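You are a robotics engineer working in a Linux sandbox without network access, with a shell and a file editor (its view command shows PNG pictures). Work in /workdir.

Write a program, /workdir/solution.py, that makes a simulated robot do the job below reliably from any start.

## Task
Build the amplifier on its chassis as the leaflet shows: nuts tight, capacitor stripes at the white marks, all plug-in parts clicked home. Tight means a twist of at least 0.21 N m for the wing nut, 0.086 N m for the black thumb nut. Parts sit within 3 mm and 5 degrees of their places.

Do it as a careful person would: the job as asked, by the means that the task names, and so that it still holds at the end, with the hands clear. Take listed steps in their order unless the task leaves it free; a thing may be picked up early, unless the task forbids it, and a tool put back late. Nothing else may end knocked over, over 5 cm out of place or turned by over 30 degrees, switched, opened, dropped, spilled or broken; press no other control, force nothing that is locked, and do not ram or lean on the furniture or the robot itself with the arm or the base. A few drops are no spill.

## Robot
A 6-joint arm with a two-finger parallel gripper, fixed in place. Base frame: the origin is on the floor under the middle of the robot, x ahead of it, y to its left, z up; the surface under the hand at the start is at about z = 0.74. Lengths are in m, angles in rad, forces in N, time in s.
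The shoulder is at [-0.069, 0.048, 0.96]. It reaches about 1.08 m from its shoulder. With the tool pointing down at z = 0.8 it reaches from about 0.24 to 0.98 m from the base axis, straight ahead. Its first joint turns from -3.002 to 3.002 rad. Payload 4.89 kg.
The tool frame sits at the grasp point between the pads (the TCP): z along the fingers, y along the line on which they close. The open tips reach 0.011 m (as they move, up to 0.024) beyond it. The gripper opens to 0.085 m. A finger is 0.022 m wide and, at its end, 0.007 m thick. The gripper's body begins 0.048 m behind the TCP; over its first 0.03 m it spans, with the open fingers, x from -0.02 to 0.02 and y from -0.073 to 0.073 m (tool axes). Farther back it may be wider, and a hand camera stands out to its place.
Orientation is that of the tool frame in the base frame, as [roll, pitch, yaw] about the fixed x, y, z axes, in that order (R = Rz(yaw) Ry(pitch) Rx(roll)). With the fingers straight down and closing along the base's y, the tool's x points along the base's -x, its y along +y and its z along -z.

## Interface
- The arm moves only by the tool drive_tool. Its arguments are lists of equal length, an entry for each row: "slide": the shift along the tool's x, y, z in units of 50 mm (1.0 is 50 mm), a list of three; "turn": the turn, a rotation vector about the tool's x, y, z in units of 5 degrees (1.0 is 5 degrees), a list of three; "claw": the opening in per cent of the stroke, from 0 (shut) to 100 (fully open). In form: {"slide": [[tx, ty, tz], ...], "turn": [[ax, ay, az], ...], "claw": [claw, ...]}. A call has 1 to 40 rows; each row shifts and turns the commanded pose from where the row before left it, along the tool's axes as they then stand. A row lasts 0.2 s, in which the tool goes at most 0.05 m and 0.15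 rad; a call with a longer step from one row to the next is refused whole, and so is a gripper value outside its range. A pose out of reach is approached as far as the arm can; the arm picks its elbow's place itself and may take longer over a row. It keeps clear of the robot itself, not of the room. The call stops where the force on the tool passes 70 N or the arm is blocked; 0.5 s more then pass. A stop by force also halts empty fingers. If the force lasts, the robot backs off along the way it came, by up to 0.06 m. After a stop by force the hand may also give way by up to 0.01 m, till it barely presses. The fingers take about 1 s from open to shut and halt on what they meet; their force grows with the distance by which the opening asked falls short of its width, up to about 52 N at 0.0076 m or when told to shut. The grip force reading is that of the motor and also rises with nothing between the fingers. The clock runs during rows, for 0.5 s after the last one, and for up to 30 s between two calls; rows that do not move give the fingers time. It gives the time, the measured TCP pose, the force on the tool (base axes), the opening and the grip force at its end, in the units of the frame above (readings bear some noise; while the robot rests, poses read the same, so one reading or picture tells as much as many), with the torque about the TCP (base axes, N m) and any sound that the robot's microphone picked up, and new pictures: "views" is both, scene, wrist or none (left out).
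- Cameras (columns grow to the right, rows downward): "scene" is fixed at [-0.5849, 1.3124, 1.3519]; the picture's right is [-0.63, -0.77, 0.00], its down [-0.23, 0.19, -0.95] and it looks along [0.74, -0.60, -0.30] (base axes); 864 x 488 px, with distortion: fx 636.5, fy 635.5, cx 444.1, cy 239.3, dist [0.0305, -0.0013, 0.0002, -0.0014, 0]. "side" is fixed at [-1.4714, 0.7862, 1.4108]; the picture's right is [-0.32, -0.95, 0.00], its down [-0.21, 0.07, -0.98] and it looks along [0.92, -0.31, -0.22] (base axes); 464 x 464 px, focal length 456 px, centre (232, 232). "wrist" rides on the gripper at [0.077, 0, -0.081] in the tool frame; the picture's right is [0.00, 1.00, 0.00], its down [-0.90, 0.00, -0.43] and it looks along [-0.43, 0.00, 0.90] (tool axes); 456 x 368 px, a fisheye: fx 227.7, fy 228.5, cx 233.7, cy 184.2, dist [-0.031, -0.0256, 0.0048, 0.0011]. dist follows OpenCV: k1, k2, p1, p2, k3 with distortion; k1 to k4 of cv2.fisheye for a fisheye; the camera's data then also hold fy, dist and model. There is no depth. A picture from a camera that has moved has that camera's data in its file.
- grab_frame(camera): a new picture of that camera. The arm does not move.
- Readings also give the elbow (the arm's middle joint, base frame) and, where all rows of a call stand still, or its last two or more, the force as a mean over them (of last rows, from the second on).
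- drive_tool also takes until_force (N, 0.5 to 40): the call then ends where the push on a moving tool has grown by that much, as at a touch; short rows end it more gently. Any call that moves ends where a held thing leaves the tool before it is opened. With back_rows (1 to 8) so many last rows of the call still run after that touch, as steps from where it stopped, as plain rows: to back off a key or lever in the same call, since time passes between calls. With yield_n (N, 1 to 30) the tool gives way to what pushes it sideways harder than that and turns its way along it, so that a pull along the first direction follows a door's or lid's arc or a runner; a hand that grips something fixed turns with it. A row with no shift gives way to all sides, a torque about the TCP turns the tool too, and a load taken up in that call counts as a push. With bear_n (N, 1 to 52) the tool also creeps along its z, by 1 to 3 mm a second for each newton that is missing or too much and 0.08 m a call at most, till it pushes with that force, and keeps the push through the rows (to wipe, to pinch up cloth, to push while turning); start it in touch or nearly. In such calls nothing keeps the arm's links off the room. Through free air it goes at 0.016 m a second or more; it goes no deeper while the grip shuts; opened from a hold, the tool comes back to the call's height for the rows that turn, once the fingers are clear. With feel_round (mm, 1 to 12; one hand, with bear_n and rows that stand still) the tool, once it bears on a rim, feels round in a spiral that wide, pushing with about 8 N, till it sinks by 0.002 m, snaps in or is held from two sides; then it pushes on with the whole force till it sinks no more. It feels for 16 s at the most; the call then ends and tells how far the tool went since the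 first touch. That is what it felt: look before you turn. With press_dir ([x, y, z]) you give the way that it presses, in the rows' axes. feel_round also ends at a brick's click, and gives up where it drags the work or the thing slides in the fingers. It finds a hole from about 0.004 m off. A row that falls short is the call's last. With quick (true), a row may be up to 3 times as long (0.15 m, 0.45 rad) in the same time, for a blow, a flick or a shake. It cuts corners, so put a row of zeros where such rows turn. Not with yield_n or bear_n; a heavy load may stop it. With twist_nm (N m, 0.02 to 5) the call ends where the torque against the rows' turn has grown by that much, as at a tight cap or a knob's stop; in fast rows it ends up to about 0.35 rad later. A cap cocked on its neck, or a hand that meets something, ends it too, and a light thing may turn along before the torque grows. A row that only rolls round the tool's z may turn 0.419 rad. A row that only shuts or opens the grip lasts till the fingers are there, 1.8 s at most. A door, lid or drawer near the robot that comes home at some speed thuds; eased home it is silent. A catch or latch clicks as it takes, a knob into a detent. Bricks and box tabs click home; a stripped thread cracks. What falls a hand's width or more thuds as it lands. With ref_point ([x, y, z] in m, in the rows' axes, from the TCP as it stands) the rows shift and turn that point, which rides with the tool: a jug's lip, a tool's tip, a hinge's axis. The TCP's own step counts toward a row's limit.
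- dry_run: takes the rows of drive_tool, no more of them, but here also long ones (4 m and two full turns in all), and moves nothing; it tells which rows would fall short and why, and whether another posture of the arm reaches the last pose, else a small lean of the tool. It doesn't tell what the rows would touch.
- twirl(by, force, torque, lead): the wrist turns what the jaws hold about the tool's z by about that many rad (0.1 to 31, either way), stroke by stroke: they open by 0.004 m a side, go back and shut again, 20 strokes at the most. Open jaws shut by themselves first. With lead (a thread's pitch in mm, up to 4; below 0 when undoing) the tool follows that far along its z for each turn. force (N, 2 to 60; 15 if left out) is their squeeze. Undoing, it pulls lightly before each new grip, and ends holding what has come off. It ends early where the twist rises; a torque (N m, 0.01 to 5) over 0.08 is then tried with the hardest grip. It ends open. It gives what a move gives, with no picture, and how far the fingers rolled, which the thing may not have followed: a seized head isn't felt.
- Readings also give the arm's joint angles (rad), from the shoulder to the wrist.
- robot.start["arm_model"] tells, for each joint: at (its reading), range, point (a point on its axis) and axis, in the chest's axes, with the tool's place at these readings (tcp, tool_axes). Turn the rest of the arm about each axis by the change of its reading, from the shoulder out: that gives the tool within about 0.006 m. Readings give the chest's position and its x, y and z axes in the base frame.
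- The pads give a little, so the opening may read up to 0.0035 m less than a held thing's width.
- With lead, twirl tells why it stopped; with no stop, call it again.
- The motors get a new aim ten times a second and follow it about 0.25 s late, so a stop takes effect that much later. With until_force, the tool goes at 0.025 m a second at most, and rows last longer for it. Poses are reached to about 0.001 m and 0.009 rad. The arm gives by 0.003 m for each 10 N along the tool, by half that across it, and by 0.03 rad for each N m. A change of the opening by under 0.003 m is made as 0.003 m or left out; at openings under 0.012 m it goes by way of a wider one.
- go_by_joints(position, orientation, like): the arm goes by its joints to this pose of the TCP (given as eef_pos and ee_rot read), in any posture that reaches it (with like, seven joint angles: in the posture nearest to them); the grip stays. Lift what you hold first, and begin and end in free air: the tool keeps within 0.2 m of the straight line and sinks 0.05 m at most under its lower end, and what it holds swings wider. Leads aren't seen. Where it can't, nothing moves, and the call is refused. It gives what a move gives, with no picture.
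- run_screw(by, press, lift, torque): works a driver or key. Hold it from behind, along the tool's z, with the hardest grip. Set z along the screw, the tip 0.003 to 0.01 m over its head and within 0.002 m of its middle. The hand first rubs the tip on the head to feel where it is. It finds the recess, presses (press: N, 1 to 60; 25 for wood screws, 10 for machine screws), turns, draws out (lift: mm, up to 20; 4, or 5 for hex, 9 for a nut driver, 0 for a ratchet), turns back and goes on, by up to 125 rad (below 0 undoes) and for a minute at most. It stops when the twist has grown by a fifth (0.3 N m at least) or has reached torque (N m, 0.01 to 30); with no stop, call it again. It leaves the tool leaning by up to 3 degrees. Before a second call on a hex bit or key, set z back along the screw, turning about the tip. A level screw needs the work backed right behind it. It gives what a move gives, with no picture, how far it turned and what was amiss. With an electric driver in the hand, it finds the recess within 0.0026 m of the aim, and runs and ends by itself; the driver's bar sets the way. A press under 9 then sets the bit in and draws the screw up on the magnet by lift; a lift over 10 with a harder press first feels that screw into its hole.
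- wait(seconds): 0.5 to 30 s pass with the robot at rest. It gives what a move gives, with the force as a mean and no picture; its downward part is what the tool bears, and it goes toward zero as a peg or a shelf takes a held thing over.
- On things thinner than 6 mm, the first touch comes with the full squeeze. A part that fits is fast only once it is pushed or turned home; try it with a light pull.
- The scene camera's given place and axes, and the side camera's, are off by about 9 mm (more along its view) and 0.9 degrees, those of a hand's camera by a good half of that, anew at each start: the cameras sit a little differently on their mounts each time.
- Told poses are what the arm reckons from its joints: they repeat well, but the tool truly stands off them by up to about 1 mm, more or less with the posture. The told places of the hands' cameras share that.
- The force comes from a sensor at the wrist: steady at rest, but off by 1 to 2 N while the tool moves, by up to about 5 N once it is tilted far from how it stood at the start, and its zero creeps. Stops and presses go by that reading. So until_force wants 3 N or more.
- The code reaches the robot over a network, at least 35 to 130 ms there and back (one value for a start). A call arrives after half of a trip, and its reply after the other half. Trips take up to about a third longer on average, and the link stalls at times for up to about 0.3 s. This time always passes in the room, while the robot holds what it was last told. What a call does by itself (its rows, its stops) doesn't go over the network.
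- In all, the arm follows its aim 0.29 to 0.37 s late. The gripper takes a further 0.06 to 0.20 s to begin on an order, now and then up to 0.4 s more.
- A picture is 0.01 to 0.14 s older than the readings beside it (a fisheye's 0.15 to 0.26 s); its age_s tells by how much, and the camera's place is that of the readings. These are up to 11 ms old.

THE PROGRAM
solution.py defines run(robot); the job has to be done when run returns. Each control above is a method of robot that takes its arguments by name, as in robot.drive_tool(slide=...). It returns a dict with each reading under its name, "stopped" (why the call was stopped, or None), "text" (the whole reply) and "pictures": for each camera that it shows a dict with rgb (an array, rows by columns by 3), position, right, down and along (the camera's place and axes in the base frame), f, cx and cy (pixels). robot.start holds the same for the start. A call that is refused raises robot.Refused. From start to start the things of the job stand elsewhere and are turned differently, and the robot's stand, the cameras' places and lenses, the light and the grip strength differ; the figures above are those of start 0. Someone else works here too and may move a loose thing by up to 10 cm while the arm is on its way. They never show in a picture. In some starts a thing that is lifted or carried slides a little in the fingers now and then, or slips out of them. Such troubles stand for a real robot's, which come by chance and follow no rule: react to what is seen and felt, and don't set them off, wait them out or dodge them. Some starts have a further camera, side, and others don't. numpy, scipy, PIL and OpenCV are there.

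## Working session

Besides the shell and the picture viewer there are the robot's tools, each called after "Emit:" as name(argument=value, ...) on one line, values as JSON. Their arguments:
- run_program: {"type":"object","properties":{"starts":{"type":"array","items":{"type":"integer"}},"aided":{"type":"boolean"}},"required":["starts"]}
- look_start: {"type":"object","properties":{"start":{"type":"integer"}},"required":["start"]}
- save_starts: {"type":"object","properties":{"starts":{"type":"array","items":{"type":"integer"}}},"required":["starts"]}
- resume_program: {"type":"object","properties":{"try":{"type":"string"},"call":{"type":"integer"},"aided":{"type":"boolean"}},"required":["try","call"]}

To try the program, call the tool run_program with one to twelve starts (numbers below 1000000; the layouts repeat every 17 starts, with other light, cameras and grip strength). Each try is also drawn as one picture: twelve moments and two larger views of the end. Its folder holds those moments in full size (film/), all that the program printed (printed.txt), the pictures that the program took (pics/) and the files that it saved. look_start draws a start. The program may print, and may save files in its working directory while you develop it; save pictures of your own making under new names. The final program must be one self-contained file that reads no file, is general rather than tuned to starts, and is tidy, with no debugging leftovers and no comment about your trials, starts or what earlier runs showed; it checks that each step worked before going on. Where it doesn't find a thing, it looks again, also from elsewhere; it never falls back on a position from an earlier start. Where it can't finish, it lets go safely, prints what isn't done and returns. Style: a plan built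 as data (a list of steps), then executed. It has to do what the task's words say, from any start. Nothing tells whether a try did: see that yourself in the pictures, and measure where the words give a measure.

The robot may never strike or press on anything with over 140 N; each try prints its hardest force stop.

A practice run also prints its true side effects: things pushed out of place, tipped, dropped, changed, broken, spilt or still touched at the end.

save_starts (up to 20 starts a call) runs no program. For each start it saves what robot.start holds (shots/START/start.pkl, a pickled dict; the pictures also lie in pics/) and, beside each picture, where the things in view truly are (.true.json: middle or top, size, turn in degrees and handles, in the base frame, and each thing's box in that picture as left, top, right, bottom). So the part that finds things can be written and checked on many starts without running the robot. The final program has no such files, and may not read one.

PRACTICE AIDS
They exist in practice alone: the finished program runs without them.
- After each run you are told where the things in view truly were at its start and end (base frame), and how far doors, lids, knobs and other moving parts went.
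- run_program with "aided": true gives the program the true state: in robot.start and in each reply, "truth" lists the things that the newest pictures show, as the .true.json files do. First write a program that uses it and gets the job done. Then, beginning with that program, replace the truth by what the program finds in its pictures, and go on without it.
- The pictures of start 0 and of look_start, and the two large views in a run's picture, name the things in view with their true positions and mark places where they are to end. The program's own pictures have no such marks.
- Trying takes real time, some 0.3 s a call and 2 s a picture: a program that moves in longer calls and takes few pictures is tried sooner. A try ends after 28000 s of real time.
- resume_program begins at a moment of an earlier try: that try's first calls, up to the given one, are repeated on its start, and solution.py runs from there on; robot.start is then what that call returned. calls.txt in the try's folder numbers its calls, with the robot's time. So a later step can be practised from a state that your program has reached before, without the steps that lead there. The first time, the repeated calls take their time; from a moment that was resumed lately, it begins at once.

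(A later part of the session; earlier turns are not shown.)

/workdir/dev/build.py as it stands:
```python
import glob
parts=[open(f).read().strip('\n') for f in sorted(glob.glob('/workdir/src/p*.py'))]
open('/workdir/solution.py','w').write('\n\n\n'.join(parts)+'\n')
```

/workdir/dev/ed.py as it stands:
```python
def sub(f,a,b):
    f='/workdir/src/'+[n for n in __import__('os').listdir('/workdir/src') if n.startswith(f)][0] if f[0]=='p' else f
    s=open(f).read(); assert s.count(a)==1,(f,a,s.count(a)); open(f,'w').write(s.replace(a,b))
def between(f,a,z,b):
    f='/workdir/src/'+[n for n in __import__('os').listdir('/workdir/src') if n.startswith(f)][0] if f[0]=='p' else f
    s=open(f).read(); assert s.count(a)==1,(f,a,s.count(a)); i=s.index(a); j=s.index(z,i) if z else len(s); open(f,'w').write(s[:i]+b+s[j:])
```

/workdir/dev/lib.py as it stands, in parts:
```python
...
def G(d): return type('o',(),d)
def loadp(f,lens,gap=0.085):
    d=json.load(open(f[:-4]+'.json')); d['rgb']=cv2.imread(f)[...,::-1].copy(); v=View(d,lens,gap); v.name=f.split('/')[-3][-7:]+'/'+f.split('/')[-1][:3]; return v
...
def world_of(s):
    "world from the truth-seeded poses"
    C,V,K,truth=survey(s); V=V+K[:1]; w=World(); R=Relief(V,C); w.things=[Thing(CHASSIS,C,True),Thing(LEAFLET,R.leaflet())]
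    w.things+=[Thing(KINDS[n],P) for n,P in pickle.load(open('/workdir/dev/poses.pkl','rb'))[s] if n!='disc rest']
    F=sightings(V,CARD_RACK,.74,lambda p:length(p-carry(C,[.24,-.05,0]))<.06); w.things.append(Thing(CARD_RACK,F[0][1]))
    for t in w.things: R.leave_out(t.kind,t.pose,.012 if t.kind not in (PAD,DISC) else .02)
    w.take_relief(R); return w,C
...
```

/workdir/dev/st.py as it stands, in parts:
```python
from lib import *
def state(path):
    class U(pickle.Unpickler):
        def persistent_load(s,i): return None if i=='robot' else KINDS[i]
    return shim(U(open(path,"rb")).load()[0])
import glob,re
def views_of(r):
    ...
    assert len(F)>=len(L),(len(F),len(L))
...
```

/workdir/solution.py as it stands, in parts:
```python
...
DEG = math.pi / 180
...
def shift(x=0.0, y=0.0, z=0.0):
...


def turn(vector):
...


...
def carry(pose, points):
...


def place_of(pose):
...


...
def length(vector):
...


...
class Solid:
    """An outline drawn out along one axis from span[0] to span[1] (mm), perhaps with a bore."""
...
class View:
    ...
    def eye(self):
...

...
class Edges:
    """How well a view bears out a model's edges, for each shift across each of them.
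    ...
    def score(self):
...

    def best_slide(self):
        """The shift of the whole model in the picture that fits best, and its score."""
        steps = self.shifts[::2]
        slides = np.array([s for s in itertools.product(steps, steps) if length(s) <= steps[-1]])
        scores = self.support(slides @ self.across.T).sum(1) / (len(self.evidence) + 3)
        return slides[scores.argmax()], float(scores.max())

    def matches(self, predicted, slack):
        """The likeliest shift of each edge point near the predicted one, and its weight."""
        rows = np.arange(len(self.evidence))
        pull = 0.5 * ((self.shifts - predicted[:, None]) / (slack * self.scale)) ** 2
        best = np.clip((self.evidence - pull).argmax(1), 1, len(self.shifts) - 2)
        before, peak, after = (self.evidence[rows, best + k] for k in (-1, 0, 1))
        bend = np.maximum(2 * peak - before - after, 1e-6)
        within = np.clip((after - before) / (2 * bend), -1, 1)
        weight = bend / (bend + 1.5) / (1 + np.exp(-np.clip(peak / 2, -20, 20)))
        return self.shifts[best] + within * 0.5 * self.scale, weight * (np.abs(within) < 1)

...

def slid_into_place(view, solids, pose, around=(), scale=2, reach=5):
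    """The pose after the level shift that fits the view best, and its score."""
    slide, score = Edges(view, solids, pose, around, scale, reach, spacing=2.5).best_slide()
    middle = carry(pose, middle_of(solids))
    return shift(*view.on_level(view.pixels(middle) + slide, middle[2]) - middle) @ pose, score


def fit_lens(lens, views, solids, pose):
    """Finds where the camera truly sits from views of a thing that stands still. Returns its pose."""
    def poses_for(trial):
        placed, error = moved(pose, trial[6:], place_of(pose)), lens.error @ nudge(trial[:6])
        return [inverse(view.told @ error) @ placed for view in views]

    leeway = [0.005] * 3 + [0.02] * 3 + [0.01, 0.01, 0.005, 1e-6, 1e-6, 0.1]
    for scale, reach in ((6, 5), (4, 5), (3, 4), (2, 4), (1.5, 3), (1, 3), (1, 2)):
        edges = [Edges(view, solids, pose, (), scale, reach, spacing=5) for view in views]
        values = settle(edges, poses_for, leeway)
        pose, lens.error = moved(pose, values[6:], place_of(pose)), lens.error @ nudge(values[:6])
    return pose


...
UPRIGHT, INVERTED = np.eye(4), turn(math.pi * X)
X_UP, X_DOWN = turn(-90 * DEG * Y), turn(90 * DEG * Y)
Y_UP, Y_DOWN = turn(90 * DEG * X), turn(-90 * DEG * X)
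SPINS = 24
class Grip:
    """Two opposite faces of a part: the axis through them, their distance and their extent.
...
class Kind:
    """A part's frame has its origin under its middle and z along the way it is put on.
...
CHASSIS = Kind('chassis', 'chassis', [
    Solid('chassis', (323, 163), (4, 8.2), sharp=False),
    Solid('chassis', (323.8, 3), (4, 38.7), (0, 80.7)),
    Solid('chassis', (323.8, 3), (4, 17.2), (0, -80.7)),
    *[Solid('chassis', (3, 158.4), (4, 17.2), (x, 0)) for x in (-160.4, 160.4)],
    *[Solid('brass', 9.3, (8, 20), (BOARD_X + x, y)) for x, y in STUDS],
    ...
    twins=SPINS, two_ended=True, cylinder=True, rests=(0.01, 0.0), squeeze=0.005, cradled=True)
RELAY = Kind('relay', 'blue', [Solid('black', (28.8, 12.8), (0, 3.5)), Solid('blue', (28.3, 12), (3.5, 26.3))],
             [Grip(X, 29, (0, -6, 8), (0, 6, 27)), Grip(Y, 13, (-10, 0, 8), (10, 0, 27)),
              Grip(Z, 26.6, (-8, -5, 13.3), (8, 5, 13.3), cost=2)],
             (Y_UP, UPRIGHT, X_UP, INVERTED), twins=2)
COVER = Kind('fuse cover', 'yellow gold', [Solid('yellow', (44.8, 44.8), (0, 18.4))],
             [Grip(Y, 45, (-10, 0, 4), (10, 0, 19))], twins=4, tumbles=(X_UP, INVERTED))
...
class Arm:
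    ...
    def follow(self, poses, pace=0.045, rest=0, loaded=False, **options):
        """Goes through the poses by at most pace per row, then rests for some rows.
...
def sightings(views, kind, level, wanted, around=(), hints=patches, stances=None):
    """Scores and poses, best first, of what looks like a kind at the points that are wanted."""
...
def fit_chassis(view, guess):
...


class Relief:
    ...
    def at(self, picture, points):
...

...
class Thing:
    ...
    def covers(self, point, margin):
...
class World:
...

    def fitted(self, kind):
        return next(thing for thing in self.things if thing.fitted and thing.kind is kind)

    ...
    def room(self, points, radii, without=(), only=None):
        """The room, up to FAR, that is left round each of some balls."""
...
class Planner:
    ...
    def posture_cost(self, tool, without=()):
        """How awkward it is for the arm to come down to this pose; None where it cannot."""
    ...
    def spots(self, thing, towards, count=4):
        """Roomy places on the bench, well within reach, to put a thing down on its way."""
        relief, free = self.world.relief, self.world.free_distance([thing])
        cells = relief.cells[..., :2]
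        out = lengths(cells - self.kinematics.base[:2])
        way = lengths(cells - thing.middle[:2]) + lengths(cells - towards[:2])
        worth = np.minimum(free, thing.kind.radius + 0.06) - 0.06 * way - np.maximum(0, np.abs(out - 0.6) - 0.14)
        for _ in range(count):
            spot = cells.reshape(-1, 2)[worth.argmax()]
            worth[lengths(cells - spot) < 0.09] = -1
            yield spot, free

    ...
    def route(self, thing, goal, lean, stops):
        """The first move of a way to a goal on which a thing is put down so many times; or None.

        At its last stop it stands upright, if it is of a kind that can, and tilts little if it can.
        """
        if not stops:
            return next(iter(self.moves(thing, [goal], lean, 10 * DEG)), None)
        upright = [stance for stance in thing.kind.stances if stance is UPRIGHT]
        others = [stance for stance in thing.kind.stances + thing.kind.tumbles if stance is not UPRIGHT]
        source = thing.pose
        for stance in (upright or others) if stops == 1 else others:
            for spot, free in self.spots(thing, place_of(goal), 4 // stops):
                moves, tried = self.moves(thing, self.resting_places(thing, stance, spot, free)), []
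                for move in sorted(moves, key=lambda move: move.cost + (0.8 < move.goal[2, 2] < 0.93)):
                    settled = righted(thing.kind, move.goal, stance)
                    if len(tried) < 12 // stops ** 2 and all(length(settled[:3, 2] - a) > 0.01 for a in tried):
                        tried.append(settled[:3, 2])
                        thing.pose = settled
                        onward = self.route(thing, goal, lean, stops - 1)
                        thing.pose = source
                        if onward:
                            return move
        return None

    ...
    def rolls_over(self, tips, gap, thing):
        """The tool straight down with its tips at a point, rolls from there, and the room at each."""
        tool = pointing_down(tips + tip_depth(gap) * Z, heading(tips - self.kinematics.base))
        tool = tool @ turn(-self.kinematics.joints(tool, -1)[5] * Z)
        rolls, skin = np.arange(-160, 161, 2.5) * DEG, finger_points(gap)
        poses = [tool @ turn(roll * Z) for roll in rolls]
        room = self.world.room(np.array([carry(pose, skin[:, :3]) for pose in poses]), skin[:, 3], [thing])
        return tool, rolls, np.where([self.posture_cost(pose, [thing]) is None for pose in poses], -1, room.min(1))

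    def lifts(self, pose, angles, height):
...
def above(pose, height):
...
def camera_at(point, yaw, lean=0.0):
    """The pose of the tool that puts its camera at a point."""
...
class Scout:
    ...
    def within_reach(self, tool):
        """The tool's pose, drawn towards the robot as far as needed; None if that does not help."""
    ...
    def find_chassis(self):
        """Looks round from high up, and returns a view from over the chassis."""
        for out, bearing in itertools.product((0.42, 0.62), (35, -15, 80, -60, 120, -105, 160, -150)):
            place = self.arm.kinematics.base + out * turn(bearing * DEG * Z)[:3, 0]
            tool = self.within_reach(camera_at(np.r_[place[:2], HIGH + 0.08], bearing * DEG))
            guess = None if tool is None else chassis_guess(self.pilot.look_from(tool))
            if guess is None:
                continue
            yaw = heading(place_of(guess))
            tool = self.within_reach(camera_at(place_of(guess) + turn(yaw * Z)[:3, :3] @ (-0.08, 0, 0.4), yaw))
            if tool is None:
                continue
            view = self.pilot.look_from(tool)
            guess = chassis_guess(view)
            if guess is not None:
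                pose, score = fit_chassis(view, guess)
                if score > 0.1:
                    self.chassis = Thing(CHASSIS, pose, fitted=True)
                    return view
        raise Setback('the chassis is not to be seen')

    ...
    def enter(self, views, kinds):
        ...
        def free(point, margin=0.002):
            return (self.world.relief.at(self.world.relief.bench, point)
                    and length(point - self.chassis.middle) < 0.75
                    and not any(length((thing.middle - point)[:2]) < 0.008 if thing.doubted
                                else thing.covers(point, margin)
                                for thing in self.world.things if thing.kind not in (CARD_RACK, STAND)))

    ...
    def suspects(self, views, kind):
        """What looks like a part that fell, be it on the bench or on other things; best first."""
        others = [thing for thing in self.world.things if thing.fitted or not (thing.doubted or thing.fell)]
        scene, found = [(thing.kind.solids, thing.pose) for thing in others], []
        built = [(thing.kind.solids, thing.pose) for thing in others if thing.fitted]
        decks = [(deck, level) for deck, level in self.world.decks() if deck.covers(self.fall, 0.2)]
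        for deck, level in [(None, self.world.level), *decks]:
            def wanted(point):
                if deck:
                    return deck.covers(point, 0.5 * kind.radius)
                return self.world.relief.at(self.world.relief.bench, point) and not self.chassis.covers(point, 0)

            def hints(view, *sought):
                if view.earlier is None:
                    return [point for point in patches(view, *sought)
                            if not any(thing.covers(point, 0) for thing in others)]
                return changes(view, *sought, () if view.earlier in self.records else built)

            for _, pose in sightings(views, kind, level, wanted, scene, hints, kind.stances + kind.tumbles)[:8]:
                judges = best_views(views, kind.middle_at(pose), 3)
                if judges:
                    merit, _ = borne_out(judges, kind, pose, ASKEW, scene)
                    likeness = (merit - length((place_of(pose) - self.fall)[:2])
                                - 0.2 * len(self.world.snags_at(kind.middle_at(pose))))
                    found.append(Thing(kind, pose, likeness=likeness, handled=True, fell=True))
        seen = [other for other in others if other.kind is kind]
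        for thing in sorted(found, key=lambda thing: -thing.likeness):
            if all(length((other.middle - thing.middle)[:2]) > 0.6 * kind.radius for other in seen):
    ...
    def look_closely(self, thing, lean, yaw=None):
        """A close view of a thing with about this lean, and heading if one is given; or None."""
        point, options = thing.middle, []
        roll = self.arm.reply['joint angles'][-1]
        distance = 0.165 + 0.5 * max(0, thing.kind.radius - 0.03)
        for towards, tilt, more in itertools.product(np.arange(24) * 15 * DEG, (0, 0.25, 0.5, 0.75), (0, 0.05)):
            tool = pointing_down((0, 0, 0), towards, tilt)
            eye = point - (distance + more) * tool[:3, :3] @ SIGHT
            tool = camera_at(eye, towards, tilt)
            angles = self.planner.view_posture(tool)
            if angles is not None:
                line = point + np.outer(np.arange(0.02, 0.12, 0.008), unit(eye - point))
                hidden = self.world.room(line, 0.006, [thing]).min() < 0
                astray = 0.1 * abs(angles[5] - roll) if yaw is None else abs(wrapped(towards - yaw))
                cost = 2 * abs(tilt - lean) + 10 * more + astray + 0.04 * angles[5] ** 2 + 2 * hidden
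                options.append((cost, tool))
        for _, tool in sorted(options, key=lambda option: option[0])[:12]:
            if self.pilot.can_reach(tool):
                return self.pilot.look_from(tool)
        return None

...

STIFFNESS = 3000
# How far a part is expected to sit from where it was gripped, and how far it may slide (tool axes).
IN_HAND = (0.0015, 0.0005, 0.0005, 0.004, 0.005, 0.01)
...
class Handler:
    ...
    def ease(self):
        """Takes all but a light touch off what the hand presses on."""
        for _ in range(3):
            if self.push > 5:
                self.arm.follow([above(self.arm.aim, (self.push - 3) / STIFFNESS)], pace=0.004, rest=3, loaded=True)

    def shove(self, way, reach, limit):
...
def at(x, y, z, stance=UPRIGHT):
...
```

```bash
cd /workdir; cat > /tmp/e4.py <<'EOF'
import sys; sys.path.insert(0,'/workdir/dev')
from ed import *
between('p20',"    def best_slide(self):","    def matches(","")
between('p20',"def slid_into_place(","def fit_lens(","")
sub('p30',"Y_UP, Y_DOWN = turn(90 * DEG * X), turn(-90 * DEG * X)","Y_UP = turn(90 * DEG * X)")
sub('p30',"""RELAY = Kind('relay', 'blue', [Solid('black', (28.8, 12.8), (0, 3.5)), Solid('blue', (28.3, 12), (3.5, 26.3))],
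             [Grip(X, 29, (0, -6, 8), (0, 6, 27)), Grip(Y, 13, (-10, 0, 8), (10, 0, 27)),
              Grip(Z, 26.6, (-8, -5, 13.3), (8, 5, 13.3), cost=2)],
             (Y_UP, UPRIGHT, X_UP, INVERTED), twins=2)""","""RELAY = Kind('relay', 'blue', [
    Solid('black', (28.8, 12.8), (0, 3.5)), Solid('blue', (28.3, 12), (3.5, 26.3))],
    [Grip(X, 29, (0, -6, 8), (0, 6, 27)), Grip(Y, 13, (-10, 0, 8), (10, 0, 27)),
     Grip(Z, 26.6, (-8, -5, 13.3), (8, 5, 13.3), cost=2)],
    (Y_UP, UPRIGHT, X_UP, INVERTED), twins=2)""")
sub('p60',"""        worth = np.minimum(free, thing.kind.radius + 0.06) - 0.06 * way - np.maximum(0, np.abs(out - 0.6) - 0.14)
""","""        awkward = np.maximum(0, np.abs(out - 0.6) - 0.14)
        worth = np.minimum(free, thing.kind.radius + 0.06) - 0.06 * way - awkward
""")
sub('p60',"""                    if len(tried) < 12 // stops ** 2 and all(length(settled[:3, 2] - a) > 0.01 for a in tried):
""","""                    new = all(length(settled[:3, 2] - axis) > 0.01 for axis in tried)
                    if new and len(tried) < 12 // stops ** 2:
""")
sub('p60',"""        return tool, rolls, np.where([self.posture_cost(pose, [thing]) is None for pose in poses], -1, room.min(1))
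""","""        barred = [self.posture_cost(pose, [thing]) is None for pose in poses]
        return tool, rolls, np.where(barred, -1, room.min(1))
""")
sub('p75',"""            tool = self.within_reach(camera_at(place_of(guess) + turn(yaw * Z)[:3, :3] @ (-0.08, 0, 0.4), yaw))
""","""            eye = place_of(guess) + carry(turn(yaw * Z), (-0.08, 0, 0.4))
            tool = self.within_reach(camera_at(eye, yaw))
""")
sub('p75',"""                return self.world.relief.at(self.world.relief.bench, point) and not self.chassis.covers(point, 0)
""","""                return self.world.on_bench(point) and not self.chassis.covers(point, 0)
""")
sub('p75',"""            return (self.world.relief.at(self.world.relief.bench, point)
                    and length(point - self.chassis.middle) < 0.75
""","""            return (self.world.on_bench(point) and length(point - self.chassis.middle) < 0.75
""")
sub('p60',"    def fitted(self, kind):","""    def on_bench(self, point):
        return self.relief.at(self.relief.bench, point)

    def fitted(self, kind):""")
sub('p75',"""            for _, pose in sightings(views, kind, level, wanted, scene, hints, kind.stances + kind.tumbles)[:8]:
""","""            for _, pose in sightings(views, kind, level, wanted, scene, hints, stances)[:8]:
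""")
sub('p75',"""        for deck, level in [(None, self.world.level), *decks]:
""","""        stances = kind.stances + kind.tumbles
        for deck, level in [(None, self.world.level), *decks]:
""")
sub('p75',"""        for towards, tilt, more in itertools.product(np.arange(24) * 15 * DEG, (0, 0.25, 0.5, 0.75), (0, 0.05)):
""","""        headings = np.arange(24) * 15 * DEG
        for towards, tilt, more in itertools.product(headings, (0, 0.25, 0.5, 0.75), (0, 0.05)):
""")
sub('p80',"""                self.arm.follow([above(self.arm.aim, (self.push - 3) / STIFFNESS)], pace=0.004, rest=3, loaded=True)
""","""                eased = above(self.arm.aim, (self.push - 3) / STIFFNESS)
                self.arm.follow([eased], pace=0.004, rest=3, loaded=True)
""")
sub('p80',"STIFFNESS = 3000\n","# The arm's stiffness (N/m) against what the hand presses on.\nSTIFFNESS = 3000\n")
EOF
python /tmp/e4.py; python dev/build.py; awk 'length>110' solution.py; python -c "import solution; print(len(solution.PLAN))"
cat > dev/t_gauge.py <<'EOF'
from st import *
EOF
cat dev/t_cal.py | head -30
```

```text
19
from st import *
import lib
def fl(lens,views,pose,stages):
    lee=[0.005]*3+[0.02]*3+[0.01,0.01,0.005,1e-6,1e-6,0.1]
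    for scale,reach in stages:
        def poses_for(t): return [inverse(v.told@lens.error@nudge(t[:6]))@moved(pose,t[6:],place_of(pose)) for v in views]
        x=settle([Edges(v,CHASSIS.solids,pose,(),scale,reach,spacing=5) for v in views],poses_for,lee)
        pose,lens.error=moved(pose,x[6:],place_of(pose)),lens.error@nudge(x[:6])
    return pose
A=((2,4),(1.5,3),(1,3),(1,2)); B=((6,5),(4,5),(3,4))+A
rng=np.random.default_rng(0)
for s in sys.argv[1:]:
    r=f'/workdir/runs/050_start{s}/'; F,lens=views_of(r); b=state(r+sorted(f for f in os.listdir(r) if f.startswith('st0'))[0]); C=b.scout.chassis.pose
    N=[n for n in F if n<=36]; V=[loadp(F[n][0],lens) for n in N]; G=[V[1]]+V[11:]; good=lens.error
    for k in range(3):
        e0=np.eye(4) if k==0 else good@nudge(rng.normal(size=6)*[.006,.006,.009,.014,.014,.014])
        out=[]
        for st in (A,B):
            lens.error=e0; P,_=fit_chassis(G[0],shift(0,0,.74-C[2,3])@C); P=fl(lens,G,P,st)
            sc=[Edges(v,CHASSIS.solids,P).score() for v in G]; out.append(f'min {min(sc):.2f} lvl {(P[2,3]-.74)*1e3:.1f}')
        print(s,k,out,(as_six(lens.error)*1e3).round(1),flush=True)
```

```bash
cd /workdir/dev; cat > t_gauge.py <<'EOF'
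from st import *
for s in sys.argv[1:]:
    r=f'/workdir/runs/050_start{s}/'; F,lens=views_of(r); b=state(r+sorted(f for f in os.listdir(r) if f.startswith('st0'))[0]); C=b.scout.chassis.pose
    N=[n for n in F if n<=36]; V=[loadp(F[n][0],lens) for n in N]; G=[V[1]]+V[11:]
    was=[round(Edges(v,CHASSIS.solids,C).score(),2) for v in G]
    lens.error=np.eye(4); P,_=fit_chassis(G[0],shift(0,0,.74-C[2,3])@C); t0=time.time(); P=fit_lens(lens,G,CHASSIS.solids,P)
    print(s,was,[round(Edges(v,CHASSIS.solids,P).score(),2) for v in G],round(time.time()-t0),flush=True)
EOF
python t_gauge.py 99 94 97 101 105; cd ..; rm -rf src_v49; cp -r src src_v49; cp solution.py solution_v49.bak; mkdir -p keep; mv solution_v49.bak keep/
```

```text
99 [0.71, 0.66, -0.32, 0.08, 0.51, -0.4, -0.44] [0.65, 0.7, 0.72, 0.71, 0.66, 0.84, 0.79] 1
94 [0.6, 0.75, 0.72, 0.7, 0.66, 0.79, 0.78] [0.6, 0.75, 0.71, 0.69, 0.66, 0.79, 0.78] 1
97 [0.63, 0.77, 0.75, 0.65, 0.76, 0.74, 0.76] [0.63, 0.77, 0.75, 0.65, 0.76, 0.74, 0.76] 1
101 [0.48, 0.68, 0.64, 0.5, 0.59, 0.66, 0.69] [0.48, 0.68, 0.64, 0.5, 0.59, 0.66, 0.69] 1
105 [0.72, 0.78, 0.79, 0.65, 0.5, 0.8, 0.8] [0.72, 0.78, 0.79, 0.65, 0.5, 0.8, 0.8] 1
```

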